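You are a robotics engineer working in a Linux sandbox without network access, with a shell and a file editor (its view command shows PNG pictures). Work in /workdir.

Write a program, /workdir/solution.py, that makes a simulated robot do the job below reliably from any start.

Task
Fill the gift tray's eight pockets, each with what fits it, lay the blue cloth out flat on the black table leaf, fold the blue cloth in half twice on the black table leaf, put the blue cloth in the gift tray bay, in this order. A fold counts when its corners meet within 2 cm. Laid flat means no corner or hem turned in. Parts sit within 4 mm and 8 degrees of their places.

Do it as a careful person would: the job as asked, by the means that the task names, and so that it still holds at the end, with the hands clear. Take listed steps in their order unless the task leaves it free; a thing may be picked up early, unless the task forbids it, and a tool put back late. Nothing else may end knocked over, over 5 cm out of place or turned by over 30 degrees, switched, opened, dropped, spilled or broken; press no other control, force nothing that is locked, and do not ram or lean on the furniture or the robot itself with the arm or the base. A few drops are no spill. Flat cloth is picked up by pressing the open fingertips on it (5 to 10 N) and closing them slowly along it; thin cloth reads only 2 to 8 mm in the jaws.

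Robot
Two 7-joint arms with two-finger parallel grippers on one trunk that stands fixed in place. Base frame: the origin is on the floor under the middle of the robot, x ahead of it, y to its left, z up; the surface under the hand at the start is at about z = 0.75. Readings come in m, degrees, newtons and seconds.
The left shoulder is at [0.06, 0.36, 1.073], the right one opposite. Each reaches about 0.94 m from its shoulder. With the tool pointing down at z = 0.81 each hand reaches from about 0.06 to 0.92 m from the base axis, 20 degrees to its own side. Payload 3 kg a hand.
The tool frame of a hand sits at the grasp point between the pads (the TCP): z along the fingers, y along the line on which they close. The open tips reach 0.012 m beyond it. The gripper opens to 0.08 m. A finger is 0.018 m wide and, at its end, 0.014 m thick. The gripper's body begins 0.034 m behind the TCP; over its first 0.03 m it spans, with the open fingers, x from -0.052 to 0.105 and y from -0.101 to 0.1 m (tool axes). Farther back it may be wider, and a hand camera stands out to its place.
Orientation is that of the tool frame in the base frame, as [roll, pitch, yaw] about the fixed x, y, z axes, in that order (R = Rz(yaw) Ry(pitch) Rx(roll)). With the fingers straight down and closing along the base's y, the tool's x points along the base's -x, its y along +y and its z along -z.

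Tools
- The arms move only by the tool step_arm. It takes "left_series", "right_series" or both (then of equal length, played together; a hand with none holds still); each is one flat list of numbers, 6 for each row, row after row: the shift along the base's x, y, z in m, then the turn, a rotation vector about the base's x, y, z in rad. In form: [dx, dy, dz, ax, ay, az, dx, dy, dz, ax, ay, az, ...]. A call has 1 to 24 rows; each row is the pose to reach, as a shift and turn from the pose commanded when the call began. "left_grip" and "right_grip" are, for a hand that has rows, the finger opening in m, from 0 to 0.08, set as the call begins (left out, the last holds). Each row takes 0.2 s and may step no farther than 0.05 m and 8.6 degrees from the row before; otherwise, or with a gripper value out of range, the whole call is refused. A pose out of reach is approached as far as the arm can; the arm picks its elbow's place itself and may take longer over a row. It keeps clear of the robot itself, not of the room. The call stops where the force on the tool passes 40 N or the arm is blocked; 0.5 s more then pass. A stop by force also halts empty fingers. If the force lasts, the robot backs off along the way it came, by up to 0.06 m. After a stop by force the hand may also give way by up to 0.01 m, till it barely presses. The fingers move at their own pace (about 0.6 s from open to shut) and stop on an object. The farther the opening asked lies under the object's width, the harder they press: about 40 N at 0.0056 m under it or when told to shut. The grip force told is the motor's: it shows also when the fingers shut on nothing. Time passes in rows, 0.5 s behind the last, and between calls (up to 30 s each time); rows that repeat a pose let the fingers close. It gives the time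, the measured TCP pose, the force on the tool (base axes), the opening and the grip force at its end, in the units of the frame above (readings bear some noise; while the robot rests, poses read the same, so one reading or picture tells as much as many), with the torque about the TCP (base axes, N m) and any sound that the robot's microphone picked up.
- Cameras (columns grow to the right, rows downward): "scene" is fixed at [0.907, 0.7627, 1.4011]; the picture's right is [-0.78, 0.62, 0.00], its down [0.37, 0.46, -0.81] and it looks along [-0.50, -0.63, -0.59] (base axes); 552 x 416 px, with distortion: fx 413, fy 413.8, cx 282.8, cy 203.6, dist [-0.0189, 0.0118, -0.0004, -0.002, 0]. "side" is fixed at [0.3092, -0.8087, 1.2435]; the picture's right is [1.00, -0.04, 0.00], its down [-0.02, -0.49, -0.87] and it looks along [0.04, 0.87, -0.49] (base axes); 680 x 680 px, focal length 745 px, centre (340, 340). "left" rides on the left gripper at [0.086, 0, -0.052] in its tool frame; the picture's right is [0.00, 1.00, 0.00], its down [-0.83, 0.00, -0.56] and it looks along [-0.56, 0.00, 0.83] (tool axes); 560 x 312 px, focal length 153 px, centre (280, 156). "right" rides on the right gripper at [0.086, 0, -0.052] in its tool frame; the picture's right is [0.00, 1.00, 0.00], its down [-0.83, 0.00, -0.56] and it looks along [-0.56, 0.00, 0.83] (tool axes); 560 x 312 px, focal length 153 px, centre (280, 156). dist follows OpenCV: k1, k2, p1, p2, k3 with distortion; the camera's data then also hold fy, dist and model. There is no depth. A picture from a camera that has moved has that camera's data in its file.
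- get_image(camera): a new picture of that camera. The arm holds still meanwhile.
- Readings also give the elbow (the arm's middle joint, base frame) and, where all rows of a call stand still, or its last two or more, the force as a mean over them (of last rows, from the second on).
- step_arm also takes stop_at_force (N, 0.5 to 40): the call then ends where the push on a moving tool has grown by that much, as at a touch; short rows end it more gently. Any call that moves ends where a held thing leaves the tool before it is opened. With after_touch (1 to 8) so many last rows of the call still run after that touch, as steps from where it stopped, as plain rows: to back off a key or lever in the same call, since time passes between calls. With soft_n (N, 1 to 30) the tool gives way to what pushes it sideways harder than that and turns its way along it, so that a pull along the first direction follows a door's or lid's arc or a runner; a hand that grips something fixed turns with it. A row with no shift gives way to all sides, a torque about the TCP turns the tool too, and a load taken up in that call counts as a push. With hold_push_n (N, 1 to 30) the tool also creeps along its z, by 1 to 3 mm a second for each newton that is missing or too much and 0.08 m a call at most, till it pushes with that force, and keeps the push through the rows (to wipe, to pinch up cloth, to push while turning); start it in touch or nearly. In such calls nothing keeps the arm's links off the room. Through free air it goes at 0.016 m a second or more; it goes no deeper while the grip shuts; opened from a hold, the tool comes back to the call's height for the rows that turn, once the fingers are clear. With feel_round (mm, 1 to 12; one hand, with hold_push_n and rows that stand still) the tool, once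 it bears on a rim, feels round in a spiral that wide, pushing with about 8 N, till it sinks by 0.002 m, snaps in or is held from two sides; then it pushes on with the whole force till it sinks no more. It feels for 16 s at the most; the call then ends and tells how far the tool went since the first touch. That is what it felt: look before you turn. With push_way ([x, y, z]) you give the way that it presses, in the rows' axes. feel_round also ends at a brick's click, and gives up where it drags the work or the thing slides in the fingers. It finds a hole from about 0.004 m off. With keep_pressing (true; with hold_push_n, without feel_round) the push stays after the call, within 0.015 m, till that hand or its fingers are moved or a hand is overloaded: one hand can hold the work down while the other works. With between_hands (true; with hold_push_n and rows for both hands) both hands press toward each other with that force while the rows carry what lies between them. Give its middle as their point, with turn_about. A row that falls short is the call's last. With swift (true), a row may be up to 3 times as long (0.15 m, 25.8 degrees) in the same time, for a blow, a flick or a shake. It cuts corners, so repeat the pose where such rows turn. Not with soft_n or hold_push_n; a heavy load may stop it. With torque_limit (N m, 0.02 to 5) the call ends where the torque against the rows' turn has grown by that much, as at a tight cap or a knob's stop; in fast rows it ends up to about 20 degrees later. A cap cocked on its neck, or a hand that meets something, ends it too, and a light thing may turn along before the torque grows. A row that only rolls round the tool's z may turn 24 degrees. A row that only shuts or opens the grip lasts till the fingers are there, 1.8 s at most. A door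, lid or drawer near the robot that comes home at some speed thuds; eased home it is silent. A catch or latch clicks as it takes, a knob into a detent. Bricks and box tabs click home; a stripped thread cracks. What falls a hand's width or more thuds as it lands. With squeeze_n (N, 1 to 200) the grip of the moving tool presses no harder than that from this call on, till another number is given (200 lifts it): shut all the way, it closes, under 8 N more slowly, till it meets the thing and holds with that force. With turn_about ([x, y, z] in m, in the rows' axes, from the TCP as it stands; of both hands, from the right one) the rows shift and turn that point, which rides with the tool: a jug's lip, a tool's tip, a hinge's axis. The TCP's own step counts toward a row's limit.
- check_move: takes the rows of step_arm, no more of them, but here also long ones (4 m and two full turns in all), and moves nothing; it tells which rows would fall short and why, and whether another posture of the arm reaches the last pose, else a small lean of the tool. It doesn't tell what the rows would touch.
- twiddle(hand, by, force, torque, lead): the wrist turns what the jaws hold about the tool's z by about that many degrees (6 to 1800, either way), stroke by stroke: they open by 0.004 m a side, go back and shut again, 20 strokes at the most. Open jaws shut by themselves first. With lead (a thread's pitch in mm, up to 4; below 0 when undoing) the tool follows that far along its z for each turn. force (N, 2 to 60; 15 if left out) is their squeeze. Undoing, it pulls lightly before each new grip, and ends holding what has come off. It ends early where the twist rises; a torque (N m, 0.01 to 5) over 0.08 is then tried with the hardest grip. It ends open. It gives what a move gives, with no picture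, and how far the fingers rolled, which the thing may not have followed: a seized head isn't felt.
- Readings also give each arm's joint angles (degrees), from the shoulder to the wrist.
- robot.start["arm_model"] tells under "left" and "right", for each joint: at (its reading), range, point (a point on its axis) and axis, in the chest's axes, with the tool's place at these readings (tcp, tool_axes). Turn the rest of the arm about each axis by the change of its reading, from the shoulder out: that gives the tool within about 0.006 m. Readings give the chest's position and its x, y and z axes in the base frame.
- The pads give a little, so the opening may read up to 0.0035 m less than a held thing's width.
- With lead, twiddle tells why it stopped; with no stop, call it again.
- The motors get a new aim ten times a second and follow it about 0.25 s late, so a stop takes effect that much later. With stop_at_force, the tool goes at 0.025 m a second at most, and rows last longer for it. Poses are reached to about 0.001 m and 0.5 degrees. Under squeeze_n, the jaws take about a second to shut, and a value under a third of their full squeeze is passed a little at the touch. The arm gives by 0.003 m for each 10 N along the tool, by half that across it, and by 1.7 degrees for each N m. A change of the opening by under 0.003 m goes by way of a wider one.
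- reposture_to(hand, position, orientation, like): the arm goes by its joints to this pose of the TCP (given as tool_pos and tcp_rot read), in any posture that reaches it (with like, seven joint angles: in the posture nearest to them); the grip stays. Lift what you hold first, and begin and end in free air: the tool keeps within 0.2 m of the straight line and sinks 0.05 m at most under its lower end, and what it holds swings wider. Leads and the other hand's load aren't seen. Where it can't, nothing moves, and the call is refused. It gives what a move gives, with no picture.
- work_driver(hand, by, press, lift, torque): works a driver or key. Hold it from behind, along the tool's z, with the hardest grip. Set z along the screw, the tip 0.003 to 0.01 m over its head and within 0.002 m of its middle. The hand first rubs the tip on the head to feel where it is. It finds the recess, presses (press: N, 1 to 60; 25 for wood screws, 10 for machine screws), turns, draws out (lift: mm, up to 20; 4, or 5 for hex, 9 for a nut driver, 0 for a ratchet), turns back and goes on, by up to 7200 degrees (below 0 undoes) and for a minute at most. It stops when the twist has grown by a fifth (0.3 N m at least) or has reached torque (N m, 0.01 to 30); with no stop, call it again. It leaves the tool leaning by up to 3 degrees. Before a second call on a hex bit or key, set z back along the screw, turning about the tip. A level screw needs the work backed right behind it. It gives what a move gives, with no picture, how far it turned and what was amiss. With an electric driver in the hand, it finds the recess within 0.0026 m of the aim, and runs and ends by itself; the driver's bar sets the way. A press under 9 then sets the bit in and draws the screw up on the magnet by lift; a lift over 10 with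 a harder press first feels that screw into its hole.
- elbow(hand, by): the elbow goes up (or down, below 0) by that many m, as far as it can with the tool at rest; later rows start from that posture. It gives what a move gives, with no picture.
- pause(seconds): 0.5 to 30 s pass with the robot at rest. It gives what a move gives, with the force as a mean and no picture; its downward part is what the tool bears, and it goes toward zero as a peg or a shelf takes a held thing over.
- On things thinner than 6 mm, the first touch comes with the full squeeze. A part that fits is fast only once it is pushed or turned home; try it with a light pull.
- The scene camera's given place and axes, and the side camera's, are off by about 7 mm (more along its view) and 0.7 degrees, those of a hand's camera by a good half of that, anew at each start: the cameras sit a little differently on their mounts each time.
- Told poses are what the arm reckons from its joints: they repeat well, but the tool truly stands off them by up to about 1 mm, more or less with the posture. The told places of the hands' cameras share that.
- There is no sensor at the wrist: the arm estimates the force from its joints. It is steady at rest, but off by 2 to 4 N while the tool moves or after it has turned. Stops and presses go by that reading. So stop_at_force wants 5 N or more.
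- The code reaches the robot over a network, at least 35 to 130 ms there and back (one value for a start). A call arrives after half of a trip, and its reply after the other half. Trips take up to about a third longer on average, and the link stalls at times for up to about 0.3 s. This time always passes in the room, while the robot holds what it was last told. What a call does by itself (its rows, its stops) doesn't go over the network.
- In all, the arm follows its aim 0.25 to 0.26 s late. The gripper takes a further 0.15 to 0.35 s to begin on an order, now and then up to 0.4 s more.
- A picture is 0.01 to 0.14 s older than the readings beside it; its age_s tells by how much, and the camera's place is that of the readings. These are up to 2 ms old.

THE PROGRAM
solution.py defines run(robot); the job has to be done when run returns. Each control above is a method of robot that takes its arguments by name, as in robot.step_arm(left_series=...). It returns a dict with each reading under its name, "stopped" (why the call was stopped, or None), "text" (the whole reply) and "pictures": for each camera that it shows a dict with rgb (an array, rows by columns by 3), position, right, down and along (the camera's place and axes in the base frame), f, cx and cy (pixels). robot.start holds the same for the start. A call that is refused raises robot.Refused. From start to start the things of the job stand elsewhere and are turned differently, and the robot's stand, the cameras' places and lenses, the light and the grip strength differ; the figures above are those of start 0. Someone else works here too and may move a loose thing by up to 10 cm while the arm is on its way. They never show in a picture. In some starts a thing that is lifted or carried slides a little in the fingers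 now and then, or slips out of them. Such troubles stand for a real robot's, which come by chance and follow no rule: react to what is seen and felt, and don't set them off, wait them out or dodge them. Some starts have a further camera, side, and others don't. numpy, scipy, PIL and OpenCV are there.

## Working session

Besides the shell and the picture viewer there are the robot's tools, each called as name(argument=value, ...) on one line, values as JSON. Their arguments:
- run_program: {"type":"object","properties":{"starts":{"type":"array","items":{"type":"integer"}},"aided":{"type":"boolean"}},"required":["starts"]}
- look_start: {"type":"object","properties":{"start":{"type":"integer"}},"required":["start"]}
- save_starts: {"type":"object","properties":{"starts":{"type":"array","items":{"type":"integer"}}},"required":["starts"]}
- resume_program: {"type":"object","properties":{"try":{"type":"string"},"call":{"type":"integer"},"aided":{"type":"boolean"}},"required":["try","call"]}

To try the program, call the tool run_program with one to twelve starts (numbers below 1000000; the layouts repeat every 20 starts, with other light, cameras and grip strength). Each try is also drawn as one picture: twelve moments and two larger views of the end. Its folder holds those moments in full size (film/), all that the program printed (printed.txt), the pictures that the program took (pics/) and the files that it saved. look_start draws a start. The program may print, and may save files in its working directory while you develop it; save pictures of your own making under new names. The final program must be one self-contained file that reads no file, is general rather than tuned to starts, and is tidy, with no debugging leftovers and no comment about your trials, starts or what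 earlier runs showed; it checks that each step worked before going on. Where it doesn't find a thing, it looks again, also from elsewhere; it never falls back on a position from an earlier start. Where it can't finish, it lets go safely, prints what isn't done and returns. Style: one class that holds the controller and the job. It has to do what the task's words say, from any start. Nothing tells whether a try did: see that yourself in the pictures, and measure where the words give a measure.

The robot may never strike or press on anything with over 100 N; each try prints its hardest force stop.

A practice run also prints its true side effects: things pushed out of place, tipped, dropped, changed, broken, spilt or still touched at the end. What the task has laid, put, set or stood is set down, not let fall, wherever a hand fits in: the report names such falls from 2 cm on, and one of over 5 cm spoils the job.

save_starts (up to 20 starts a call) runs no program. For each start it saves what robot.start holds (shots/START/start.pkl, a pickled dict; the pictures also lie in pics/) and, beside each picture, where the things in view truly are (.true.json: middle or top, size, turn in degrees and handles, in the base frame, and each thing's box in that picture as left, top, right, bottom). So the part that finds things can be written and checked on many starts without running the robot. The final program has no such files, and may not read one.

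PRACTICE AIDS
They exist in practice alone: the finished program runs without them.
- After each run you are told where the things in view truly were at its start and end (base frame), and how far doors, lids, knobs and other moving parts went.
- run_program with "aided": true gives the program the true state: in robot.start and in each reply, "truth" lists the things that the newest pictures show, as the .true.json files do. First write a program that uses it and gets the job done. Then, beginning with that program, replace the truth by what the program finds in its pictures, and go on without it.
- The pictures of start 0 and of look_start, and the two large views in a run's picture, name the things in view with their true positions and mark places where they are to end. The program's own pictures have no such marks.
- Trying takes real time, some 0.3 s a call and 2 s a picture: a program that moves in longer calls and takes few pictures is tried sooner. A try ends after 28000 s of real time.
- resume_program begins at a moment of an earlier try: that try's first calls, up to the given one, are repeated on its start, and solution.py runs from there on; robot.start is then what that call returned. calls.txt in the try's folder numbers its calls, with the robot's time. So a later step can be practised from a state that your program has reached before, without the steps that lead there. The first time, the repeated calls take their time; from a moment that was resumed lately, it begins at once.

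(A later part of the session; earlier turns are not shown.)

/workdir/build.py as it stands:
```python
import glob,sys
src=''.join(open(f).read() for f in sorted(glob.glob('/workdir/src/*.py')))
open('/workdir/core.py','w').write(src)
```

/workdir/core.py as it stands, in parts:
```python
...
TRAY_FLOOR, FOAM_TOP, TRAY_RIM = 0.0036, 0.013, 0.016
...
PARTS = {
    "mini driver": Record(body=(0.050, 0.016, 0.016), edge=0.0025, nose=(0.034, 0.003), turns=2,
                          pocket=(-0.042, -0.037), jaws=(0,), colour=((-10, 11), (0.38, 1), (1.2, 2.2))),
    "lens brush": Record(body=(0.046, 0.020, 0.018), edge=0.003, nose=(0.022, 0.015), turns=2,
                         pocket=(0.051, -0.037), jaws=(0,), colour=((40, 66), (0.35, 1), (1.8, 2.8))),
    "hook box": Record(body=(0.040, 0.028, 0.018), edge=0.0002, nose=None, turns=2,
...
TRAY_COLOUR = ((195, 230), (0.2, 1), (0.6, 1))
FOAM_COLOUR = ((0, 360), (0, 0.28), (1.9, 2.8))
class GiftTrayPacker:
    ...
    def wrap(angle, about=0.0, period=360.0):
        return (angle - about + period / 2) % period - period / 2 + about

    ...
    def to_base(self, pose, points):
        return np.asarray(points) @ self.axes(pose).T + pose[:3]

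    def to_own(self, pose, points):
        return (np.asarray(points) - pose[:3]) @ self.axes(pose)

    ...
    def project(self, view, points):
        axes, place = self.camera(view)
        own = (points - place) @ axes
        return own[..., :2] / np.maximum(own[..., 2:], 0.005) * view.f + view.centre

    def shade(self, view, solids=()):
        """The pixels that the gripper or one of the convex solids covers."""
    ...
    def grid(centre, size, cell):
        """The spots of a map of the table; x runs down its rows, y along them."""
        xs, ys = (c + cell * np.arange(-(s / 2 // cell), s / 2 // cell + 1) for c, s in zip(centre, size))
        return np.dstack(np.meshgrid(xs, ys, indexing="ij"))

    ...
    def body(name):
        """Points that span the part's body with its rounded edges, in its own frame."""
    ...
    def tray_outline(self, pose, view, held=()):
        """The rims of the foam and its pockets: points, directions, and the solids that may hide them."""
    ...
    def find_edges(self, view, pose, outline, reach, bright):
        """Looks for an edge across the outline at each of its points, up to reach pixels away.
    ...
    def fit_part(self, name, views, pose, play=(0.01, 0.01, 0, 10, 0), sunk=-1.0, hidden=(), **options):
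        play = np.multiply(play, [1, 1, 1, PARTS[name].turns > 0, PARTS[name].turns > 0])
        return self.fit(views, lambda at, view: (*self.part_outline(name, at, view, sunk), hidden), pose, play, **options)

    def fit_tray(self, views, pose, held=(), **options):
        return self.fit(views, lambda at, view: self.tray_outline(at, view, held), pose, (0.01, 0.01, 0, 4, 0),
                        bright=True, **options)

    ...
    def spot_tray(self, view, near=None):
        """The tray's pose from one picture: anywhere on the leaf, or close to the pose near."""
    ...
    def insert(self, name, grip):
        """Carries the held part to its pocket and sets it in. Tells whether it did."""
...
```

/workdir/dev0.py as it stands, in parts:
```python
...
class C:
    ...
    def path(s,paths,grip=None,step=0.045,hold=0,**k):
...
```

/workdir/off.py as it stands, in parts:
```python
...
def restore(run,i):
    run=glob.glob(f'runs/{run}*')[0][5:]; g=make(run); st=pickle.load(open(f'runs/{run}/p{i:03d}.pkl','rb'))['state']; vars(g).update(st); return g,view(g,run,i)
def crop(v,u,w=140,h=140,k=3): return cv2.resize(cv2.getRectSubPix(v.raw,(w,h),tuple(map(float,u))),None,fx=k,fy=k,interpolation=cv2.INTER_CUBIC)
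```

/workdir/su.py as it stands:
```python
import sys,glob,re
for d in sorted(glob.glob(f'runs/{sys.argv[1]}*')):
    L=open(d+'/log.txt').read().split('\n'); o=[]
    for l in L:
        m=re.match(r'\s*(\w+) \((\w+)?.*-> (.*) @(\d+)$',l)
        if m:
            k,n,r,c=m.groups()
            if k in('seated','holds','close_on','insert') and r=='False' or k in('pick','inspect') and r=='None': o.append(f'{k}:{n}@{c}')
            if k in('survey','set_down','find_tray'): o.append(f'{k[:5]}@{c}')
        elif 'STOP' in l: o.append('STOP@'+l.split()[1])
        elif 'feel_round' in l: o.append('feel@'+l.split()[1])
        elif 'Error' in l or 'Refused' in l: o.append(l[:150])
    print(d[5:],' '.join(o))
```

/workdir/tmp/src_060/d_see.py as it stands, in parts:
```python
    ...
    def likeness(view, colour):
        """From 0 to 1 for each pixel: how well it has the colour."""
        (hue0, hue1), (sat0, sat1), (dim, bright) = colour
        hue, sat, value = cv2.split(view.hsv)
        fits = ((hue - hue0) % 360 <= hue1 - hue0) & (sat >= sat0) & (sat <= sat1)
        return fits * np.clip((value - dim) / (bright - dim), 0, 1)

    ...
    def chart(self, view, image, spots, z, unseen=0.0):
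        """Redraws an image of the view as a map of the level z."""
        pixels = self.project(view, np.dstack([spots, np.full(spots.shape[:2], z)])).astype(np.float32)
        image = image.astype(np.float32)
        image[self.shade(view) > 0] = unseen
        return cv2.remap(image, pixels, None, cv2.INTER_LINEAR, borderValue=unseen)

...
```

```bash
cd /workdir; python3 su.py 061 | sed -E 's/ (STOP|set_d)@[0-9]+//g; s/061_start//' | cut -c1-700; grep -h "limit at 40" runs/061_start{89,90}/log.txt | grep '^ *\. ' | cut -c1-150; grep -h "^ *seated\|check_pockets" runs/061_start88/log.txt | tail -12 | cut -c1-100
```

```text
80 find_@6 surve@20 pick:mini@25 holds:wax@175 insert:wax@175 holds:wax@192 insert:wax@192 holds:cleaner@341 insert:cleaner@341
81 find_@6 surve@20 seated:mini@64 find_@99 pick:screw@218
82 find_@6 surve@20 holds:wax@146 insert:wax@146 holds:screw@189 insert:screw@189 holds:screw@206 insert:screw@206
83 find_@6 surve@20 insert:lens@108 insert:wax@198 seated:screw@237 find_@241 find_@245 surve@251 pick:screw@260 pick:screw@264 surve@270 pick:screw@275 pick:screw@282 surve@288 pick:screw@302 pick:screw@307 insert:cleaner@375 seated:cleaner@377 seated:cleaner@379 seated:cleaner@381 surve@387 inspect:cleaner@390 pick:cleaner@390 surve@396 insert:cleaner@461 seated:pad@491 seated:screw@491 seated:wax@491 seated:pad@493 seated:wax@493 seated:screw@493 seated:pad@495 surve@501 close_on:pad@509 pick:pad@509 close_on:pad@516 pick:pad@516 surve@522 close_on:pad@530 pick:pad@530 close_on:pad@537 pick:pad@537 surve@543 close_on:pad@551 pick:pad@551 close_on:pad@558 pick:pad@558 surve@564 holds:pad@5
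84 find_@6 surve@20
85 find_@6 surve@20 close_on:lens@94 pick:lens@94 holds:hook@124 insert:hook@124 seated:pad@234 seated:screw@298 seated:wax@298 seated:pad@298 seated:gel@298 seated:screw@408
86 find_@6 surve@20 holds:wax@112 insert:wax@112 inspect:wax@119 pick:wax@119 surve@125 surve@189 holds:gel@238 insert:gel@238 insert:gel@252 seated:gel@254 seated:gel@256 find_@260 surve@266 inspect:cleaner@309 pick:cleaner@309 surve@315 seated:pad@339 seated:wax@339 seated:pad@533 seated:screw@533 seated:gel@533 seated:wax@533 seated:screw@535 seated:gel@535 seated:wax@535 seated:pad@535 find_@539 surve@545 close_on:wax@553 pick:wax@553 close_on:wax@560 pick:wax@560 surve@566 close_on:wax@574 pick:wax@574 close_on:wax@581 pick:wax@581 surve@587 close_on:wax@595 pick:wax@595 close_on:wax@602 pick:wax@602 surve@608 close_on:wax@616 pick:wax@616 close_on:wax@623 pick:wax@623 inspect:screw@631
87 find_@6 surve@20 insert:mini@98 insert:mini@116 seated:mini@118 seated:mini@120 seated:mini@122 surve@128 insert:mini@139 seated:mini@141 seated:mini@143 seated:mini@145 surve@151 find_@311 holds:gel@324 insert:gel@324 holds:gel@339 insert:gel@339 find_@362 find_@401 seated:hook@405 seated:lens@405 seated:wax@405 seated:pad@405 seated:lens@407 seated:pad@407
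88 find_@6 find_@16 surve@30 pick:lens@64
89 find_@6 surve@20
90 find_@6 surve@20 close_on:mini@36 pick:mini@36 insert:cleaner@302 insert:cleaner@320 seated:cleaner@322 seated:cleaner@324 seated:cleaner@326 surve@332 seated:wax@634 seated:pad@634 seated:pad@636 seated:wax@636 seated:pad@638 seated:wax@638 surve@644 close_on:wax@652 pick:wax@652 close_on:wax@659 pick:wax@659 surve@665 close_on:wax@673 pick:wax@673 close_on:wax@680 pick:wax@680 surve@686 close_on:wax@694 pick:wax@694 close_on:wax@701 pick:wax@701 surve@707 close_on:wax@715 pick:wax@715 close_on:wax@722 pick:wax@722 holds:pad@733 insert:pad@733 holds:pad@748 insert:pad@748 holds:pad@763 insert:pad@763 holds:pad@778 insert:pad@778 find_@795 seated:pad@806 seated:pad@808 seated:pad@810 surv
91 find_@6 surve@20 find_@129 seated:wax@138 seated:screw@160 find_@164 find_@168 surve@174 pick:screw@179 pick:screw@183 surve@189 inspect:screw@196 pick:screw@196 surve@202 inspect:screw@209 pick:screw@209 surve@215 inspect:screw@223 pick:screw@223 surve@229 inspect:screw@236 pick:screw@236 surve@242 inspect:screw@249 pick:screw@249 seated:wax@361 seated:pad@361 seated:wax@363 seated:pad@363 seated:wax@365 seated:pad@365 surve@371 close_on:wax@379 pick:wax@379 close_on:wax@386 pick:wax@386 surve@392 close_on:wax@400 pick:wax@400 close_on:wax@407 pick:wax@407 surve@413 close_on:wax@421 pick:wax@421 close_on:wax@428 pick:wax@428 surve@435 close_on:wax@443 pick:wax@443 close_on:wax@450 pick:w
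      . 345 606.4 l [0.5563, 0.0986, 0.7625] F[-0.3, -0.2, 0.3] g0.0419 r [0.5564, -0.0976, 0.7642] F[-1.7, -0.6, 2.3] g0.0414 {'hold_push_n': 5} STOP
      . 427 788.7 l [0.5476, 0.1122, 0.7646] F[-2.7, 1.8, 0.4] g0.0426 r [0.5472, -0.113, 0.7626] F[-2.8, 1.7, -0.9] g0.0423 {'hold_push_n': 5} STOP s
      . 393 614.3 l [0.5272, 0.0941, 0.7633] F[-1.0, 0.7, 2.5] g0.024 r [0.5233, -0.0398, 0.7621] F[0.7, -0.3, 1.0] g0.0312 {'hold_push_n': 7, 'squeez
      . 396 618.5 l [0.5274, 0.0935, 0.763] F[-0.5, 1.1, 1.2] g0.04 r [0.5239, -0.0399, 0.7621] F[2.1, 0.2, -0.1] g0.0328 {'hold_push_n': 5, 'left_gri
      . 408 647.4 l [0.5232, 0.1009, 0.7624] F[1.4, 0.4, 0.1] g0.0088 r [0.5196, -0.0351, 0.7621] F[0.0, 0.2, 1.4] g0.0188 {'hold_push_n': 7, 'squeeze
      . 411 651.7 l [0.5228, 0.1012, 0.7623] F[-1.8, 0.2, 5.9] g0.0396 r [0.5204, -0.0346, 0.7621] F[1.3, 0.8, 2.7] g0.0328 {'hold_push_n': 5, 'left_g
      . 423 679.5 l [0.5161, 0.1006, 0.7619] F[-0.2, -0.6, 1.8] g0.036 r [0.5139, -0.0333, 0.762] F[-0.7, -0.1, 1.2] g0.0376 {'hold_push_n': 7, 'squee
      . 424 680.9 l [0.5159, 0.1008, 0.7621] F[-0.8, -1.0, 1.5] g0.0016 r [0.5136, -0.0337, 0.762] F[1.7, -1.2, 1.8] g0.004 {'hold_push_n': 4, 'squeez
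  check_pockets ((gel pot)) -> None @224
   seated (cleaner bottle, v73) -> True @277
  check_pockets ((cleaner bottle)) -> None @277
  seated (screw vial, v74) -> True @279
  seated (wax cube, v74) -> True @279
  seated (mini driver, v74) -> True @279
  seated (gel pot, v74) -> True @279
  seated (lens brush, v74) -> True @279
  seated (pad pot, v74) -> True @279
  seated (hook box, v74) -> True @279
  seated (cleaner bottle, v74) -> True @279
 check_pockets ({mini driver:{body=(0.05, 0.016, 0.016), edge=0.0025, nose=(0.034, 0.003), turns=2, 
```

```bash
cd /workdir; cat src/d_see.py | sed -n 95,214p; cat src/e_find.py; cat off.py
```

```text
    def solids(self, name, pose):
        pieces = [self.body(name)] + ([self.nose(name)] if PARTS[name].nose else [])
        return [self.to_base(pose, piece) for piece in pieces]

    @staticmethod
    def along(corners, spacing):
        """Evenly spaced points on a closed polygon, and the polygon's direction at each."""
        sides = np.roll(corners, -1, 0) - corners
        lengths = np.linalg.norm(sides, axis=1)
        marks = np.arange(spacing / 2, lengths.sum(), spacing)
        which = np.searchsorted(np.cumsum(lengths), marks)
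        ways = sides[which] / lengths[which, None]
        return corners[which] + ways * (marks - (np.cumsum(lengths) - lengths)[which])[:, None], ways

    def part_outline(self, name, pose, view, sunk):
        """The silhouette of the part's body above the level sunk, passing over the root of its nose: points and directions."""
        body, (length, _, height) = self.body(name), PARTS[name].body
        pixels = self.project(view, self.to_base(pose, body)).astype(np.float32)
        points, ways = self.along(body[cv2.convexHull(pixels, clockwise=True, returnPoints=False).ravel()], 0.0015)
        shown = np.ones(len(points), bool)
        if PARTS[name].nose:
            thick, aside = PARTS[name].nose[1], np.abs(points[:, 1])
            under = (points[:, 0] > length / 2 - 0.004) & (points[:, 2] < 0.7 * height)
            root = under & (aside < 0.3 * thick - 0.001)
            points[root, 0], points[root, 2] = length / 2, (height + thick) / 2
            shown = ~under | root | (aside > 0.7 * thick + 0.001)
        shown &= points[:, 2] >= sunk
        return points[shown], ways[shown]

    def tray_outline(self, pose, view, held=()):
        """The rims of the foam and its pockets: points, directions, and the solids that may hide them."""
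        foam = self.box((-FOAM_X, FOAM_X), FOAM_Y, (FOAM_TOP,))[[0, 2, 3, 1]]
        points, ways = self.along(foam, 0.004)
        eye = self.to_own(pose, self.camera(view)[1])
        behind_wall = (np.cross(ways, eye - points)[:, 2] < 0) & (ways[:, 0] > -0.5)
        points[behind_wall, 2] = TRAY_RIM
        rims, solids = [(points, ways)], list(held)
        for name, part in PARTS.items():
            x, y = (part.body[0] + (part.nose or (0,))[0]) / 2 + 0.001, part.body[1] / 2 + 0.001
            middle = np.r_[part.pocket, 0]
            if name in self.packed:
                solids.append(self.to_base(pose, self.box((-x, x), (-y, y), (FOAM_TOP, TRAY_FLOOR + part.body[2])) + middle))
            elif part.turns:
                rims.append(self.along(self.box((-x, x), (-y, y), (FOAM_TOP,))[[0, 1, 3, 2]] + middle, 0.004))
            else:
                ring = np.array([np.r_[self.heading(-a) * x, FOAM_TOP] for a in range(0, 360, 10)])
                rims.append(self.along(ring + middle, 0.004))
        return *(np.vstack(column) for column in zip(*rims)), solids

    def find_edges(self, view, pose, outline, reach, bright):
        """Looks for an edge across the outline at each of its points, up to reach pixels away.

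        The thing lies to the left of its outline. It is brighter than what is beside it, or else
        is told from that by its colour.
        """
        points, ways, solids = outline(pose, view)
        pixels = self.project(view, self.to_base(pose, points))
        shown = ndimage.map_coordinates(self.shade(view, solids), pixels.T[::-1], order=0, cval=1) == 0
        points, ways, pixels = points[shown], ways[shown], pixels[shown]
        if len(points) < 8:
            return None
        tangents = self.project(view, self.to_base(pose, points + 1e-4 * ways)) - pixels
        normals = tangents[:, ::-1] * [-1, 1] / np.maximum(np.linalg.norm(tangents, axis=1), 1e-9)[:, None]
        offsets = np.arange(-reach - 0.75, reach + 0.76, 0.125)
        lines = (pixels[:, None] + normals[:, None] * offsets[:, None]).astype(np.float32)
        profiles = cv2.remap(cv2.GaussianBlur(view.rgb, (0, 0), 0.5), lines, None, cv2.INTER_CUBIC,
                             borderMode=cv2.BORDER_REPLICATE)
        if bright:
            tint = np.tile([1.0, 1.0, 0.0], (len(points), 1))
        else:
            tint = np.median(profiles[:, 0], axis=0) - profiles[:, -4:].mean(1)
            tint -= 0.75 * tint.mean(1, keepdims=True)
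        levels = np.einsum("ijk,ik->ij", profiles, tint / np.maximum(np.linalg.norm(tint, axis=1), 1e-6)[:, None])
        drops, offsets = levels[:, :-12] - levels[:, 12:], offsets[6:-6]
        best = (drops * np.exp(-(offsets / reach) ** 2 / (2 if reach > 3 else 20))).argmax(1)
        found = (drops.max(1) > 0.12) & (np.abs(offsets[best]) < reach)
        return Record(view=view, points=points[found], normals=normals[found], count=len(points),
                      pixels=(pixels + normals * offsets[best, None])[found])

    def fit(self, views, outline, pose, play, reaches=(5, 3, 2), bright=False, mount_play=None, seeds=None):
        """Moves the outline onto the edges in the views; with mount_play, the camera on its mount too.

        play tells how far the pose may be off, along and about the thing's own axes; seeds tell
        where the thing seems to be in each view. Returns the pose and the share of the outline
        that lies on an edge in the worst view.
        """
        hand, start, share = views[0].hand, np.array(pose, float), 0.0
        play = np.r_[play, np.zeros(6) if mount_play is None else mount_play]
        mount, free = self.mount[hand].copy(), np.flatnonzero(play)

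        def apply(values):
            change = np.zeros(11)
            change[free] = values * play[free]
            self.mount[hand] = mount + change[5:]
            return np.r_[self.to_base(start, change[:3]), start[3:] + change[3:5]]

        def misses(values, matches):
            at = apply(values)
            return [((self.project(m.view, self.to_base(at, m.points)) - m.pixels) * m.normals).sum(1) for m in matches]

        values = np.zeros(len(free))
        for reach in reaches:
            poses, seeds = seeds or [apply(values)] * len(views), None
            matches = [self.find_edges(view, at, outline, reach, bright) for view, at in zip(views, poses)]
            matches = [match for match in matches if match]
            if not matches:
                return apply(0 * values), 0.0
            values = least_squares(lambda v: np.concatenate(misses(v, matches) + [np.tile(v / 4, 16)]), values,
                                   loss="cauchy", f_scale=reach / 3).x
            share = min((np.abs(miss) < 1.2).sum() / m.count for miss, m in zip(misses(values, matches), matches))
        return apply(values), share

    def fit_part(self, name, views, pose, play=(0.01, 0.01, 0, 10, 0), sunk=-1.0, hidden=(), **options):
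        play = np.multiply(play, [1, 1, 1, PARTS[name].turns > 0, PARTS[name].turns > 0])
        return self.fit(views, lambda at, view: (*self.part_outline(name, at, view, sunk), hidden), pose, play, **options)

    def fit_tray(self, views, pose, held=(), **options):
        return self.fit(views, lambda at, view: self.tray_outline(at, view, held), pose, (0.01, 0.01, 0, 4, 0),
                        bright=True, **options)

    # ------------------------------------------------------------------ finding things

    def spot_leaf(self, views):
        """The middle of the black leaf."""
        spots = self.grid((0.5, 0), (0.76, 1.8), 0.004)
        dark = np.where(spots[..., 1] > 0, *(self.chart(view, self.bare(view), spots, TABLE, 0.5) for view in views))
        out = self.outside(self.grid((0, 0), LEAF + 0.06, 0.004), np.zeros(2), LEAF)
        score = self.contrast(dark, (out < 0) & (out > -0.03), out > 0)
        return spots.reshape(-1, 2)[score.argmax()] if score.max() > 0.25 else None

    def spot_tray(self, view, near=None):
        """The tray's pose from one picture: anywhere on the leaf, or close to the pose near."""
        if near is None:
            spots, yaws, least = self.grid((self.leaf[0], view.place[1]), (0.6, 1.1), 0.004), range(-180, 180, 4), 0.8
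        else:
            spots, yaws, least = self.grid(near[:2], (0.44, 0.44), 0.004), [near[3]], 0.3
        foam, blue = (self.chart(view, self.likeness(view, colour), spots, TABLE + FOAM_TOP)
                      for colour in (FOAM_COLOUR, TRAY_COLOUR))
        window, best = self.grid((0, 0), (0.38, 0.38), 0.004), (least, None)
        for yaw in yaws:
            out = self.outside(window, np.zeros(2), TRAY, yaw)
            bay = window @ self.heading(yaw + 90) > FOAM_Y[1]
            ring = (out > 0.002) & (out < 0.02)
            score = self.contrast(foam, (out < -0.002) & ~bay, ring | (out < 0) & bay)
            score += self.contrast(blue, (out < 0) & bay, ring | (out < 0) & ~bay)
            if score.max() > best[0]:
                best = score.max(), np.r_[spots.reshape(-1, 2)[score.argmax()], TABLE, yaw, 0]
        return None if best[1] is None else self.fit_tray([view], best[1], reaches=(4, 3, 2))[0]

    def spot_part(self, name, view, centre, size, wary=False):
        """The likeliest pose of the part within that area, and a score from 0 to 1."""
        part, spots = PARTS[name], self.grid(centre, size, 0.002)
        z = TABLE + 0.9 * part.body[2]
        doubt = self.near_bottle(view, spots, z) if name == "screw vial" else 0
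        if wary:
            doubt = doubt + 0.25 * (self.outside(spots, self.leaf, LEAF) > 0)
            doubt += 0.2 * (self.outside(spots, self.tray, TRAY, self.tray[3]) < 0)
            doubt += sum(0.08 * (np.linalg.norm(spots - tried[:2], axis=2) < 0.03) for _, tried in self.failed[name])
        chart = self.chart(view, self.likeness(view, part.colour), spots, z)
        chart = cv2.morphologyEx(chart, cv2.MORPH_CLOSE, np.ones((5, 5), np.uint8))
        window, best = self.grid((0, 0), (0.1, 0.1), 0.002), (-1, None)
        for yaw in np.arange(0, 360 / part.turns, 7.5) if part.turns else [0]:
            if part.turns:
                out = self.outside(window, np.zeros(2), part.body, yaw)
            else:
                out = np.linalg.norm(window, axis=2) - part.body[0] / 2
            score = self.contrast(chart, out < 0, (out > 0.002) & (out < 0.01)) - doubt
            if score.max() > best[0]:
                best = score.max(), np.r_[spots.reshape(-1, 2)[score.argmax()], TABLE, yaw, 0]
        return best[1], best[0]

    def near_bottle(self, view, spots, z):
        """A penalty for grey things that join the bottle: its cap looks much like the vial."""
        bottle = self.chart(view, self.likeness(view, PARTS["cleaner bottle"].colour), spots, z) > 0.5
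        return 0.4 * ndimage.binary_dilation(ndimage.binary_opening(bottle, iterations=2), np.ones((3, 3)), 9)

    def point_nose(self, name, pose, view):
        """The pose, turned round if the part's nose is at the other end."""
        if not PARTS[name].nose:
            return pose
        (length, _, height), (reach, thick) = PARTS[name].body, PARTS[name].nose
        xs, z = length / 2 + reach * np.linspace(0.3, 0.85, 12), [(height + thick) / 2]
        aside = thick / 2 + np.linspace(0.003, 0.007, 7)
        strips = np.array([self.box(xs, ys, z) for ys in (thick * np.linspace(-0.3, 0.3, 7), aside, -aside)])

        def stands_out(turn):
            pixels = self.project(view, self.to_base(pose + [0, 0, 0, turn, 0], strips)).astype(np.float32)
            on, *beside = np.median(cv2.remap(view.rgb, pixels, None, cv2.INTER_LINEAR), axis=1)
            coloured = max(0, np.ptp(on) - 0.3 * on.max())
            if name == "lens brush":
                step = min(abs((on - off).mean()) + 3 * np.ptp(on - off) for off in beside)
                return step - 2 * max(0, on.max() - 1.7) - 3 * coloured
            return min(abs((on - off).mean()) for off in beside) - 3 * coloured

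        turn = max((0, 180), key=lambda end: max(stands_out(end + error) for error in range(-6, 7)))
        return pose + [0, 0, 0, turn, 0]

    def find_leaf_and_tray(self):
        for x, height in ((0.5, 0.45), (0.4, 0.5), (0.6, 0.4)):
            self.travel({hand: self.lookout(hand, (x, 0.3 * SIDE[hand]), height) for hand in HANDS}, grip=0.08)
            views = [self.look(hand) for hand in HANDS]
            self.leaf = self.spot_leaf(views)
            if self.leaf is not None:
                self.tray = self.spot_tray(views[1])
                return self.find_tray()
        raise RuntimeError("the black table leaf was not found")

    def find_tray(self):
        """Looks for the tray from above where it was, then from elsewhere."""
        spots = [(self.leaf[0], y) for y in (-0.35, -0.1, -0.55, 0.15)]
        for spot in spots if self.tray is None else [self.tray[:2]] + spots:
            self.travel({"right": self.lookout("right", spot, 0.28)})
            pose = self.spot_tray(self.look("right"))
            if pose is not None:
                self.tray = pose
                return
        raise RuntimeError("the gift tray was not found")

    def calibrate_right(self):
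        """Learns how the right camera sits on its mount from views of the foam from all round."""
        for _ in range(3):
            middle, views = self.to_base(self.tray, [0, np.mean(FOAM_Y), 0])[:2], []
            for yaw, aside, z in ((0, 0.1, 0.11), (-75, 0, 0.08), (0, -0.1, 0.11), (105, 0, 0.08)):
                spot = middle + 0.03 * self.heading(yaw) + [0, aside]
                point = self.in_reach("right", spot)
                lean = 20 * (yaw == 0 and np.linalg.norm(point - spot) > 0.005)
                self.go("right", self.hand_pose("right", np.r_[point, TABLE + z], yaw, lean), rest=1)
                views.append(self.look("right"))
            seeds = [self.spot_tray(view, self.tray) for view in views]
            if all(seed is not None for seed in seeds):
                pose, share = self.fit_tray(views, self.tray, reaches=(3, 3, 2), seeds=seeds,
                                            mount_play=[0.5] * 3 + [0.005] * 3)
                if share > 0.7:
                    self.tray = pose
                    return
            self.mount["right"] = np.zeros(6)
            self.find_tray()
        raise RuntimeError("the pockets could not be measured")

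    def calibrate_left(self, name, pose):
        """Learns the left camera's offset on its mount from two opposite views of a part."""
        views = []
        for yaw in (-90, 90):
            self.travel({"left": self.lookout("left", pose, 0.18, yaw)})
            views.append(self.look("left"))
        seeds = [self.spot_part(name, view, pose[:2], (0.12, 0.12))[0] for view in views]
        seeds = [np.r_[seed[:3], self.wrap(seed[3], pose[3], 360 / (PARTS[name].turns or 360)), 0] for seed in seeds]
        _, share = self.fit_part(name, views, pose, seeds=seeds, mount_play=[0, 0, 0, 0.005, 0.005, 0.003])
        if share < 0.6:
            self.mount["left"] = np.zeros(6)

    def survey(self, attempt=0):
        """Looks over the whole leaf with both hands and notes where each part seems to be."""
        x, height = self.leaf[0] + (0, 0.06, -0.06)[attempt % 3], (0.34, 0.3, 0.38)[attempt % 3]
        best = dict.fromkeys(PARTS, (None, 0.3))
        for ys in ((0.16, -0.36), (0.44, -0.1)):
            self.travel({hand: self.lookout(hand, (x, y + self.leaf[1]), height) for hand, y in zip(HANDS, ys)}, grip=0.08)
            for view, name in product([self.look(hand) for hand in HANDS], PARTS):
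                found = self.spot_part(name, view, (self.leaf[0] + 0.04, view.place[1]), (0.46, 0.48), wary=True)
                best[name] = max(best[name], found, key=lambda candidate: candidate[1])
        self.seen = {name: pose for name, (pose, _) in best.items() if pose is not None}

import build
from tools_a import *
from core import *
np.set_printoptions(precision=4,suppress=True,linewidth=200)
class Fake:
    def pause(s,**k): return s.last
    def get_image(s,camera): return {'pictures':{camera:s.pic}}
def make(run):
    f=Fake(); f.last=load(run,0)[3]; return GiftTrayPacker(f)
def view(g,run,i):
    n,p,T,l=load(run,i); g.robot.pic=p; g.reading=l; v=g.look(n); v.T=T; v.raw=p['rgb']; return v
def tpose(t):
    n=t['name']; p=np.r_[t['centre'][:2],t['foot_top_z'][0],t['yaw'],0]
    if n in PARTS and PARTS[n].nose: p[:2]-=GiftTrayPacker.heading(p[3])*PARTS[n].nose[0]/2
    return p
def err(n,p,t):
    d=p-tpose(t); k=1 if n not in PARTS or PARTS[n].nose else PARTS[n].turns
    return np.r_[d[:3]*1000,GiftTrayPacker.wrap(d[3],0,360/k) if k else 0].round(1)
def restore(run,i):
    run=glob.glob(f'runs/{run}*')[0][5:]; g=make(run); st=pickle.load(open(f'runs/{run}/p{i:03d}.pkl','rb'))['state']; vars(g).update(st); return g,view(g,run,i)
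def crop(v,u,w=140,h=140,k=3): return cv2.resize(cv2.getRectSubPix(v.raw,(w,h),tuple(map(float,u))),None,fx=k,fy=k,interpolation=cv2.INTER_CUBIC)
```

```bash
cd /workdir; cat > tmp/s1.py <<'EOF'
import sys; sys.path.insert(0,'/workdir')
from off import *
import re
ims=[]
for d in sorted(glob.glob('runs/061*')):
    seen=set()
    for m in re.finditer(r'seated \((.*), v(\d+)\) -> False',open(d+'/log.txt').read()):
        name,i=m.group(1),int(m.group(2))
        if name in seen: continue
        seen.add(name); g,v=restore(d[5:],i); part=PARTS[name]
        seat=g.seat(name); pose,share=g.fit_part(name,[v],seat,(0.005,0.005,0,5,0),FOAM_TOP-TRAY_FLOOR,reaches=(2,))
        t=v.T.get(name); tt=v.T['gift tray']; tp=np.r_[tt['centre'][:2],.75,tt['yaw'],0]
        e=g.tray-tp; te=((g.to_own(tp,t['centre'])-np.r_[part.pocket,TRAY_FLOOR+part.body[2]/2])*1e3).round(1) if t else None
        print(d[-2:],i,name[:6],'share',round(share,2),'d',round(np.linalg.norm((pose-seat)[:2])*1e3,1),'true',te,'trayerr',(e[:2]*1e3).round(1),round(g.wrap(e[3]),1),len(g.packed))
        if (d[-2:],name[:3]) in (('86','pad'),('90','wax'),('91','pad'),('87','min'),('83','cle'),('90','cle'),('83','scr'),('91','scr')):
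            u=g.project(v,g.to_base(g.tray,[[0,-.08,.01]]))[0]; im=crop(v,u,220,170,1.5); cv2.putText(im,d[-2:]+name,(3,15),0,.5,(255,255,0)); ims.append(im)
grid(ims,4)
EOF
python3 tmp/s1.py
```

```text
81 21 mini d share 1.0 d 0.7 true [-0.7 -0.1  0.4] trayerr [0.6 1. ] -0.4 1
83 49 screw  share 0.8 d 1.7 true [1.  2.1 0.4] trayerr [0.6 0.9] 0.6 5
83 102 cleane share 0.85 d 0.9 true [-42.8 358.8  -3.6] trayerr [0.8 1.2] 0.6 7
83 123 pad po share 1.0 d 1.5 true [-1.8  0.4  0.4] trayerr [0.5 0.8] -0.3 8
83 123 wax cu share 0.96 d 0.8 true [-1.3 -0.5  0.4] trayerr [0.5 0.8] -0.3 8
83 160 gel po share 0.54 d 2.4 true [-0.3 -1.1  0.4] trayerr [ 5.3 -0.6] -0.3 8
83 307 mini d share 0.44 d 0.6 true [-0.7  0.9  0.4] trayerr [58.2  7.6] -0.3 8
83 307 hook b share 0.38 d 1.1 true [-1.6  0.1  0.4] trayerr [58.2  7.6] -0.3 8
83 307 lens b share 0.22 d 0.6 true [-1.2 -0.3  0.4] trayerr [58.2  7.6] -0.3 8
85 57 pad po share 0.8 d 1.3 true [-0.3 -0.7  0.4] trayerr [-0.8  1.3] -0.0 6
85 73 screw  share 0.79 d 1.4 true [1.3 0.2 0.4] trayerr [-0.2  1.1] 0.2 8
85 73 wax cu share 0.96 d 0.1 true [0.5 0.3 0.4] trayerr [-0.2  1.1] 0.2 8
85 73 gel po share 0.88 d 0.9 true [ 1.  -0.1  0.4] trayerr [-0.2  1.1] 0.2 8
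86 75 gel po share 0.56 d 1.3 true [-42.5 165.1   0.4] trayerr [-0.9  1.3] -0.3 7
86 102 pad po share 0.28 d 3.5 true [-2.   0.7  0.4] trayerr [2.9 0.9] -0.4 8
86 102 wax cu share 0.32 d 1.2 true [-2.1  0.9  0.4] trayerr [2.9 0.9] -0.4 8
86 129 screw  share 0.85 d 0.9 true [-1.3 -0.7  0.4] trayerr [-0.8  1.5] -0.4 8
87 18 mini d share 0.94 d 1.0 true [ 50.4 245.2  -3.6] trayerr [ 2.1 -1.2] 0.4 1
87 103 hook b share 0.88 d 0.7 true [ 1.  -0.1  0.4] trayerr [0.5 0.3] 0.2 8
87 103 lens b share 1.0 d 1.2 true [-0.4  1.9  0.4] trayerr [0.5 0.3] 0.2 8
87 103 wax cu share 0.74 d 1.1 true [0.  0.7 0.4] trayerr [0.5 0.3] 0.2 8
87 103 pad po share 0.85 d 0.9 true [-1.   0.4  0.4] trayerr [0.5 0.3] 0.2 8
90 74 cleane share 0.62 d 1.0 true [ 31.1 172.    0.4] trayerr [6.7 1.5] 0.0 8
90 116 wax cu share 0.85 d 0.5 true [-0.3  0.4  0.4] trayerr [0.3 0.2] 0.2 8
90 116 pad po share 1.0 d 0.4 true [-0.6  0.9  0.4] trayerr [0.3 0.2] 0.2 8
91 42 wax cu share 0.98 d 0.2 true [1.  0.3 0.4] trayerr [0.4 0.4] 0.4 4
91 48 screw  share 0.82 d 0.2 true [0.2 1.3 0.4] trayerr [0.8 0.5] 0.4 5
91 123 pad po share 1.0 d 0.3 true [0.  0.8 0.4] trayerr [0.7 0.9] 0.3 8
91 186 mini d share 0.71 d 2.8 true [ 0.3 -0.5  0.4] trayerr [37.7 -3.3] 0.3 8
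91 186 lens b share 0.31 d 0.6 true [ 0.3 -0.2  0.4] trayerr [37.7 -3.3] 0.3 8
91 186 gel po share 0.03 d 1.5 true [ 1.8 -0.8  0.4] trayerr [37.7 -3.3] 0.3 8
91 186 hook b share 0.8 d 2.2 true [ 0.  -0.3  0.4] trayerr [37.7 -3.3] 0.3 8
```

View /workdir/tmp/a.png

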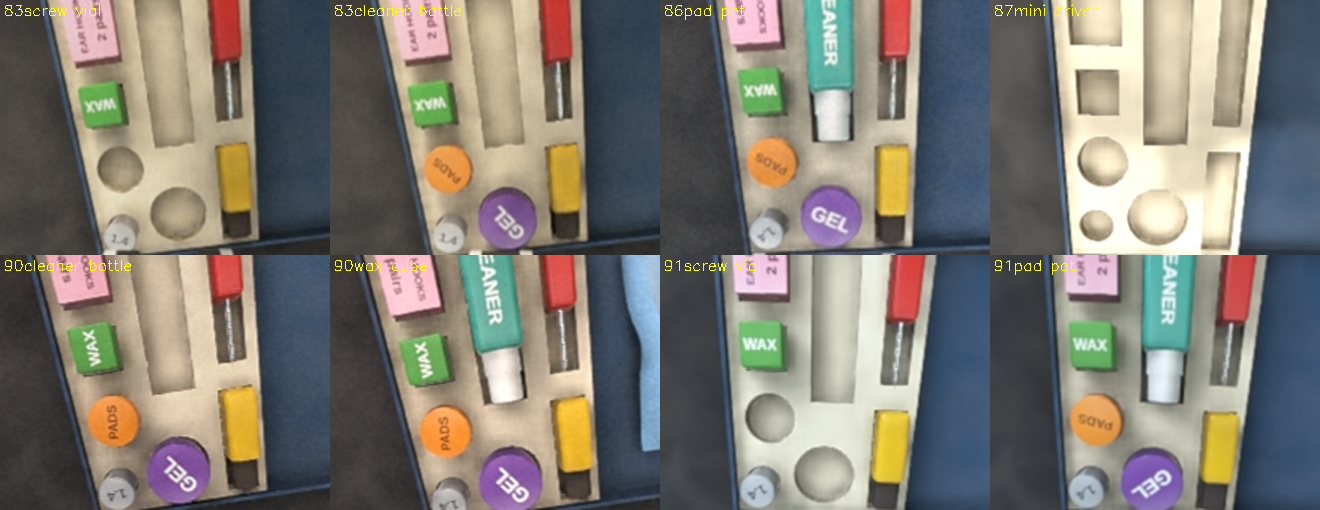

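```bash
cd /workdir; sed -n 1,62p src/d_see.py; cat > tmp/s2.py <<'EOF'
import sys; sys.path.insert(0,'/workdir')
from off import *
for r,i,name in [(81,21,'mini driver'),(83,49,'screw vial'),(83,123,'pad pot'),(85,57,'pad pot'),(85,73,'wax cube'),(87,103,'lens brush'),(90,116,'wax cube'),(91,42,'wax cube'),(91,123,'pad pot'),(88,74,'pad pot'),(88,74,'wax cube')]:
    g,v=restore(f'061_start{r}',i); part=PARTS[name]; seat=g.seat(name); patch,z=g.grid(seat[:2],(.016,.016),.002),seat[2]+part.body[2]
    print(r,i,name,g.chart(v,g.likeness(v,part.colour),patch,z).mean().round(2),[np.median(g.chart(v,np.ascontiguousarray(v.hsv[...,k]),patch,z)).round(2) for k in range(3)],part.colour, 'raw/rgb',np.median(v.raw.reshape(-1,3),0))
EOF
python3 tmp/s2.py
```

```text
    # ------------------------------------------------------------------ pictures

    def look(self, hand):
        """A picture from the hand, with its colours scaled so that the black leaf reads (1, 1, 1)."""
        picture = self.robot.get_image(camera=hand)["pictures"][hand]
        rgb = np.asarray(picture["rgb"], np.float32)
        sample = cv2.blur(rgb, (5, 5))[:200:3, ::3].reshape(-1, 3)
        grey = sample[np.ptp(sample, axis=1) <= 0.25 * sample.max(1)]
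        level = grey.sum(1)
        rgb = rgb / np.maximum(grey[level <= 1.6 * np.percentile(level, 25)].mean(0), 1)
        return Record(hand=hand, rgb=rgb, hsv=cv2.cvtColor(cv2.GaussianBlur(rgb, (0, 0), 0.7), cv2.COLOR_RGB2HSV),
                      axes=np.c_[picture["right"], picture["down"], picture["along"]],
                      place=np.array(picture["position"]), f=picture["f"],
                      centre=np.array([picture["cx"], picture["cy"]]) - 0.5,
                      tool=self.measured(hand), gap=self.gap(hand))

    def camera(self, view):
        """The camera's axes and place, corrected for the way that it sits on its mount."""
        mount = self.mount[view.hand]
        return view.axes @ cv2.Rodrigues(np.radians(mount[:3]))[0], view.place + view.axes @ mount[3:]

    def project(self, view, points):
        axes, place = self.camera(view)
        own = (points - place) @ axes
        return own[..., :2] / np.maximum(own[..., 2:], 0.005) * view.f + view.centre

    def shade(self, view, solids=()):
        """The pixels that the gripper or one of the convex solids covers."""
        place, turn = view.tool
        finger = np.r_[self.box((-0.011, 0.011), (0, 0.015), (TIP,)), self.box((-0.012, 0.012), (0, 0.03), (-0.04,))]
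        gripper = [(finger + [0, view.gap / 2, 0]) * [1, side, 1] for side in (-1, 1)]
        gripper.append(self.box((-0.03, 0.03), (-0.11, 0.11), (-0.036, -0.06)))
        mask = np.zeros(view.rgb.shape[:2], np.uint8)
        for solid in [turn.apply(piece) + place for piece in gripper] + list(solids):
            cv2.fillConvexPoly(mask, cv2.convexHull(self.project(view, solid).round().astype(np.int32)), 1)
        return cv2.dilate(mask, np.ones((5, 5), np.uint8))

    @staticmethod
    def likeness(view, colour):
        """From 0 to 1 for each pixel: how well it has the colour."""
        (hue0, hue1), (sat0, sat1), (dim, bright) = colour
        hue, sat, value = cv2.split(view.hsv)
        fits = ((hue - hue0) % 360 <= hue1 - hue0) & (sat >= sat0) & (sat <= sat1)
        return fits * np.clip((value - dim) / (bright - dim), 0, 1)

    @staticmethod
    def bare(view):
        """The pixels that look like the black leaf."""
        return (view.hsv[..., 2] < 1.7) & (view.hsv[..., 1] < 0.3)

    @staticmethod
    def grid(centre, size, cell):
        """The spots of a map of the table; x runs down its rows, y along them."""
        xs, ys = (c + cell * np.arange(-(s / 2 // cell), s / 2 // cell + 1) for c, s in zip(centre, size))
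        return np.dstack(np.meshgrid(xs, ys, indexing="ij"))

    def chart(self, view, image, spots, z, unseen=0.0):
        """Redraws an image of the view as a map of the level z."""
        pixels = self.project(view, np.dstack([spots, np.full(spots.shape[:2], z)])).astype(np.float32)
        image = image.astype(np.float32)
        image[self.shade(view) > 0] = unseen
        return cv2.remap(image, pixels, None, cv2.INTER_LINEAR, borderValue=unseen)
81 21 mini driver 0.87 [np.float32(2.72), np.float32(0.61), np.float32(3.39)] ((-10, 11), (0.38, 1), (1.2, 2.2)) raw/rgb [63. 71. 74.]
83 49 screw vial 0.3 [np.float32(0.0), np.float32(0.0), np.float32(0.0)] ((0, 360), (0, 0.2), (1.7, 2.4)) raw/rgb [73. 70. 70.]
83 123 pad pot 0.85 [np.float32(30.03), np.float32(0.68), np.float32(3.33)] ((20, 39), (0.35, 1), (2.3, 3.3)) raw/rgb [73. 71. 71.]
85 57 pad pot 0.98 [np.float32(27.13), np.float32(0.62), np.float32(3.99)] ((20, 39), (0.35, 1), (2.3, 3.3)) raw/rgb [59. 69. 67.]
85 73 wax cube 0.72 [np.float32(111.44), np.float32(0.47), np.float32(2.77)] ((88, 138), (0.25, 1), (1.1, 2)) raw/rgb [60. 70. 68.]
87 103 lens brush 0.98 [np.float32(53.85), np.float32(0.65), np.float32(3.07)] ((40, 66), (0.35, 1), (1.8, 2.8)) raw/rgb [82. 85. 84.]
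90 116 wax cube 0.7 [np.float32(112.0), np.float32(0.45), np.float32(2.77)] ((88, 138), (0.25, 1), (1.1, 2)) raw/rgb [73. 71. 71.]
91 42 wax cube 0.69 [np.float32(110.69), np.float32(0.43), np.float32(2.74)] ((88, 138), (0.25, 1), (1.1, 2)) raw/rgb [62. 72. 77.]
91 123 pad pot 0.93 [np.float32(29.3), np.float32(0.66), np.float32(3.63)] ((20, 39), (0.35, 1), (2.3, 3.3)) raw/rgb [63. 73. 78.]
88 74 pad pot 0.91 [np.float32(29.11), np.float32(0.66), np.float32(3.6)] ((20, 39), (0.35, 1), (2.3, 3.3)) raw/rgb [67. 78. 83.]
88 74 wax cube 0.74 [np.float32(110.75), np.float32(0.48), np.float32(2.52)] ((88, 138), (0.25, 1), (1.1, 2)) raw/rgb [67. 78. 83.]
```

```bash
cd /workdir; cat > tmp/s3.py <<'EOF'
import sys; sys.path.insert(0,'/workdir')
from off import *
ims=[]
for r,i in [(81,21),(83,49),(83,123),(85,57),(85,73),(87,103),(90,116),(91,42),(91,123),(88,74)]:
    g,v=restore(f'061_start{r}',i); tt=v.T['gift tray']; tp=np.r_[tt['centre'][:2],.75,tt['yaw'],0]
    p=g.spot_tray(v,g.tray); q,s=g.fit_tray([v],g.tray,reaches=(3,2)); E=lambda p:np.r_[(p-tp)[:2]*1e3,g.wrap((p-tp)[3])].round(1)
    print(r,i,E(p),round(g.fit_tray([v],p,reaches=(2,))[1],2),E(q),round(s,2))
    if (r,i) in((83,123),(90,116)):
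        im=cv2.resize(v.raw,None,fx=3,fy=3,interpolation=cv2.INTER_CUBIC)
        m=g.find_edges(v,p,lambda a,w:g.tray_outline(a,w),3,True)
        for u in m.pixels: cv2.circle(im,tuple((u*3+1).astype(int)),1,(255,0,0),-1)
        for u in g.project(v,g.to_base(q,g.tray_outline(q,v)[0])): cv2.circle(im,tuple((u*3+1).astype(int)),1,(0,255,0),-1)
        ims.append(im[100:800,550:1150])
grid(ims,2)
EOF
python3 tmp/s3.py
```

```text
81 21 [ 0.6  0.7 -0.3] 1.0 [ 0.6  0.7 -0.3] 1.0
83 49 [0.9 1.2 0.6] 0.99 [0.9 1.2 0.6] 1.0
83 123 [ 4.8  1.4 -0.3] 0.99 [ 0.3  0.9 -0.3] 1.0
85 57 [3.3 0.1 0. ] 0.71 [-0.5  1.1 -0. ] 1.0
85 73 [ 3.7 -0.1  0.2] 0.94 [-0.1  0.8  0.2] 1.0
87 103 [ 4.8  0.  -0.8] 0.86 [ 0.4 -0.1  0.2] 1.0
90 116 [3.5 0.6 0.1] 0.97 [0.6 0.1 0.1] 1.0
91 42 [5.8 0.2 0.4] 0.61 [0.5 0.3 0.4] 1.0
91 123 [4.7 0.7 0.3] 0.97 [0.7 0.8 0.3] 1.0
88 74 [ 0.4  1.4 -0.5] 1.0 [ 0.4  1.4 -0.5] 1.0
```

View /workdir/tmp/a.png

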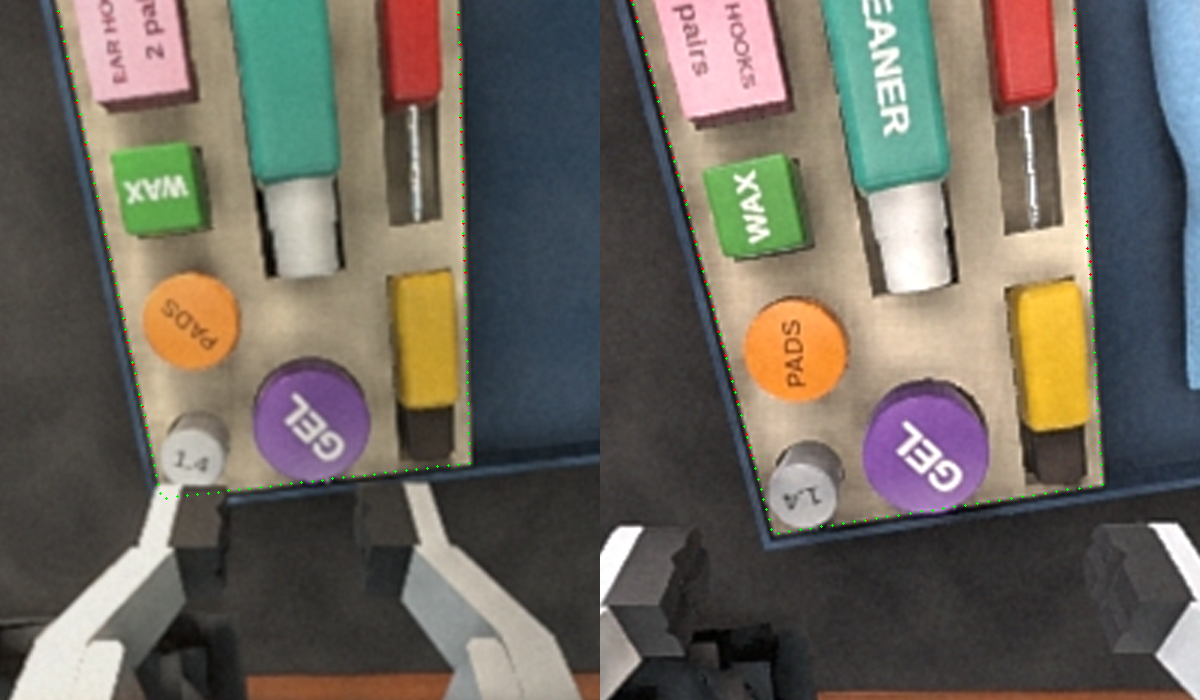

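```bash
cd /workdir; sed -n 63,94p src/d_see.py; cat > tmp/s4.py <<'EOF'
import sys; sys.path.insert(0,'/workdir')
from off import *
import re
R=[]
for d in sorted(glob.glob('runs/061*')):
    ids=sorted({int(i) for i in re.findall(r'seated \(.*, v(\d+)\)',open(d+'/log.txt').read())})
    for i in ids[2:12]:
        g,v=restore(d[5:],i); tt=v.T['gift tray']; tp=np.r_[tt['centre'][:2],.75,tt['yaw'],0]
        p=g.spot_tray(v,g.tray)
        m=g.find_edges(v,tp,lambda a,w:g.tray_outline(a,w),2,True)
        R.append([int(d[-2:]),i,*(p-tp)[:2]*1e3,g.wrap((p-tp)[3]),g.fit_tray([v],p,reaches=(2,))[1],(m.points[:,0]>.0895).sum(),(m.points[:,0]<-.0895).sum()])
R=np.array(R); print(len(R),np.percentile(abs(R[:,2:5]),[50,90,100],axis=0).round(1)); print(R[np.hypot(R[:,2],R[:,3])>2.6].round(1))
EOF
python3 tmp/s4.py | head -40
```

```text
    def outside(self, spots, centre, size, yaw=0.0):
        """How far each spot lies outside the rectangle; below 0 within it."""
        own = (spots - centre[:2]) @ np.c_[self.heading(yaw), self.heading(yaw + 90)]
        return (np.abs(own) - np.asarray(size[:2]) / 2).max(-1)

    @staticmethod
    def contrast(chart, within, around):
        """For each spot of a map: its mean within a shape set there, less its mean around the shape."""
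        kernel = within / within.sum() - around / around.sum()
        return cv2.filter2D(chart, -1, kernel.astype(np.float32), borderType=cv2.BORDER_CONSTANT)

    # ------------------------------------------------------------------ fitting outlines

    @staticmethod
    def body(name):
        """Points that span the part's body with its rounded edges, in its own frame."""
        part = PARTS[name]
        half, arc = np.array(part.body) / 2 - part.edge, np.radians([0, 30, 60, 90])
        if part.turns:
            corner = half + part.edge * np.array([[np.cos(a) * np.cos(b), np.sin(a) * np.cos(b), np.sin(b)]
                                                  for a in arc for b in arc])
        else:
            corner = np.array([[r * np.cos(a), r * np.sin(a), z] for a in np.radians(range(0, 91, 10))
                               for r, z in half[1:] + part.edge * np.c_[np.cos(arc), np.sin(arc)]])
        return np.vstack([corner * signs for signs in product((-1, 1), repeat=3)]) + [0, 0, part.body[2] / 2]

    def nose(self, name):
        length, _, height = PARTS[name].body
        reach, thick = PARTS[name].nose
        return self.box((0, reach), (-thick / 2, thick / 2), (-thick / 2, thick / 2)) + [length / 2, 0, height / 2]

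106 [[ 0.9  0.8  0.3]
 [ 3.5  1.4  0.5]
 [52.2  4.1  0.6]]
[[ 83.  123.    4.8   1.4  -0.3   1.    1.    2. ]
 [ 85.   57.    3.3   0.1   0.    0.7  15.   14. ]
 [ 85.   73.    3.7  -0.1   0.2   0.9   3.    4. ]
 [ 86.   75.    2.9   1.5  -0.2   0.8   0.   15. ]
 [ 86.   76.   52.2   4.1  -0.2   0.7  26.    0. ]
 [ 86.   87.    2.2   1.6  -0.2   0.9   1.    2. ]
 [ 86.  101.    2.9   0.9  -0.4   1.    1.    1. ]
 [ 86.  102.    3.3   1.   -0.4   0.9   1.    2. ]
 [ 90.   66.    4.6   1.   -0.    0.9   2.    7. ]
 [ 90.   85.    7.6   1.4  -0.    1.    3.    3. ]
 [ 91.   35.    5.8   1.2   0.4   0.6  13.    0. ]
 [ 91.   42.    5.8   0.2   0.4   0.6  12.    0. ]
 [ 91.   48.   10.7   0.2   0.3   0.6   9.    0. ]
 [ 91.  123.    4.7   0.7   0.3   1.    0.    0. ]
 [ 91.  124.   24.7   0.4   0.6   0.9  15.    0. ]
 [ 91.  125.   36.7  -0.3   0.3   0.8  24.    0. ]]
```

```bash
cd /workdir; cat > tmp/s5.py <<'EOF'
import sys; sys.path.insert(0,'/workdir')
from off import *
ims=[]
for r,i in [(86,76),(91,48),(91,125)]:
    g,v=restore(f'061_start{r}',i); 
    ims.append(v.raw[:,100:460]); 
for r,i in [(86,76),(91,48),(91,125)]:
    g,v=restore(f'061_start{r}',i); 
    ims.append((np.dstack([g.likeness(v,FOAM_COLOUR),g.shade(v)*.4,g.likeness(v,TRAY_COLOUR)])*255).astype(np.uint8)[:,100:460])
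grid([cv2.resize(i,None,fx=.8,fy=.8) for i in ims],3)
EOF
python3 tmp/s5.py
```

```text
(no output)
```

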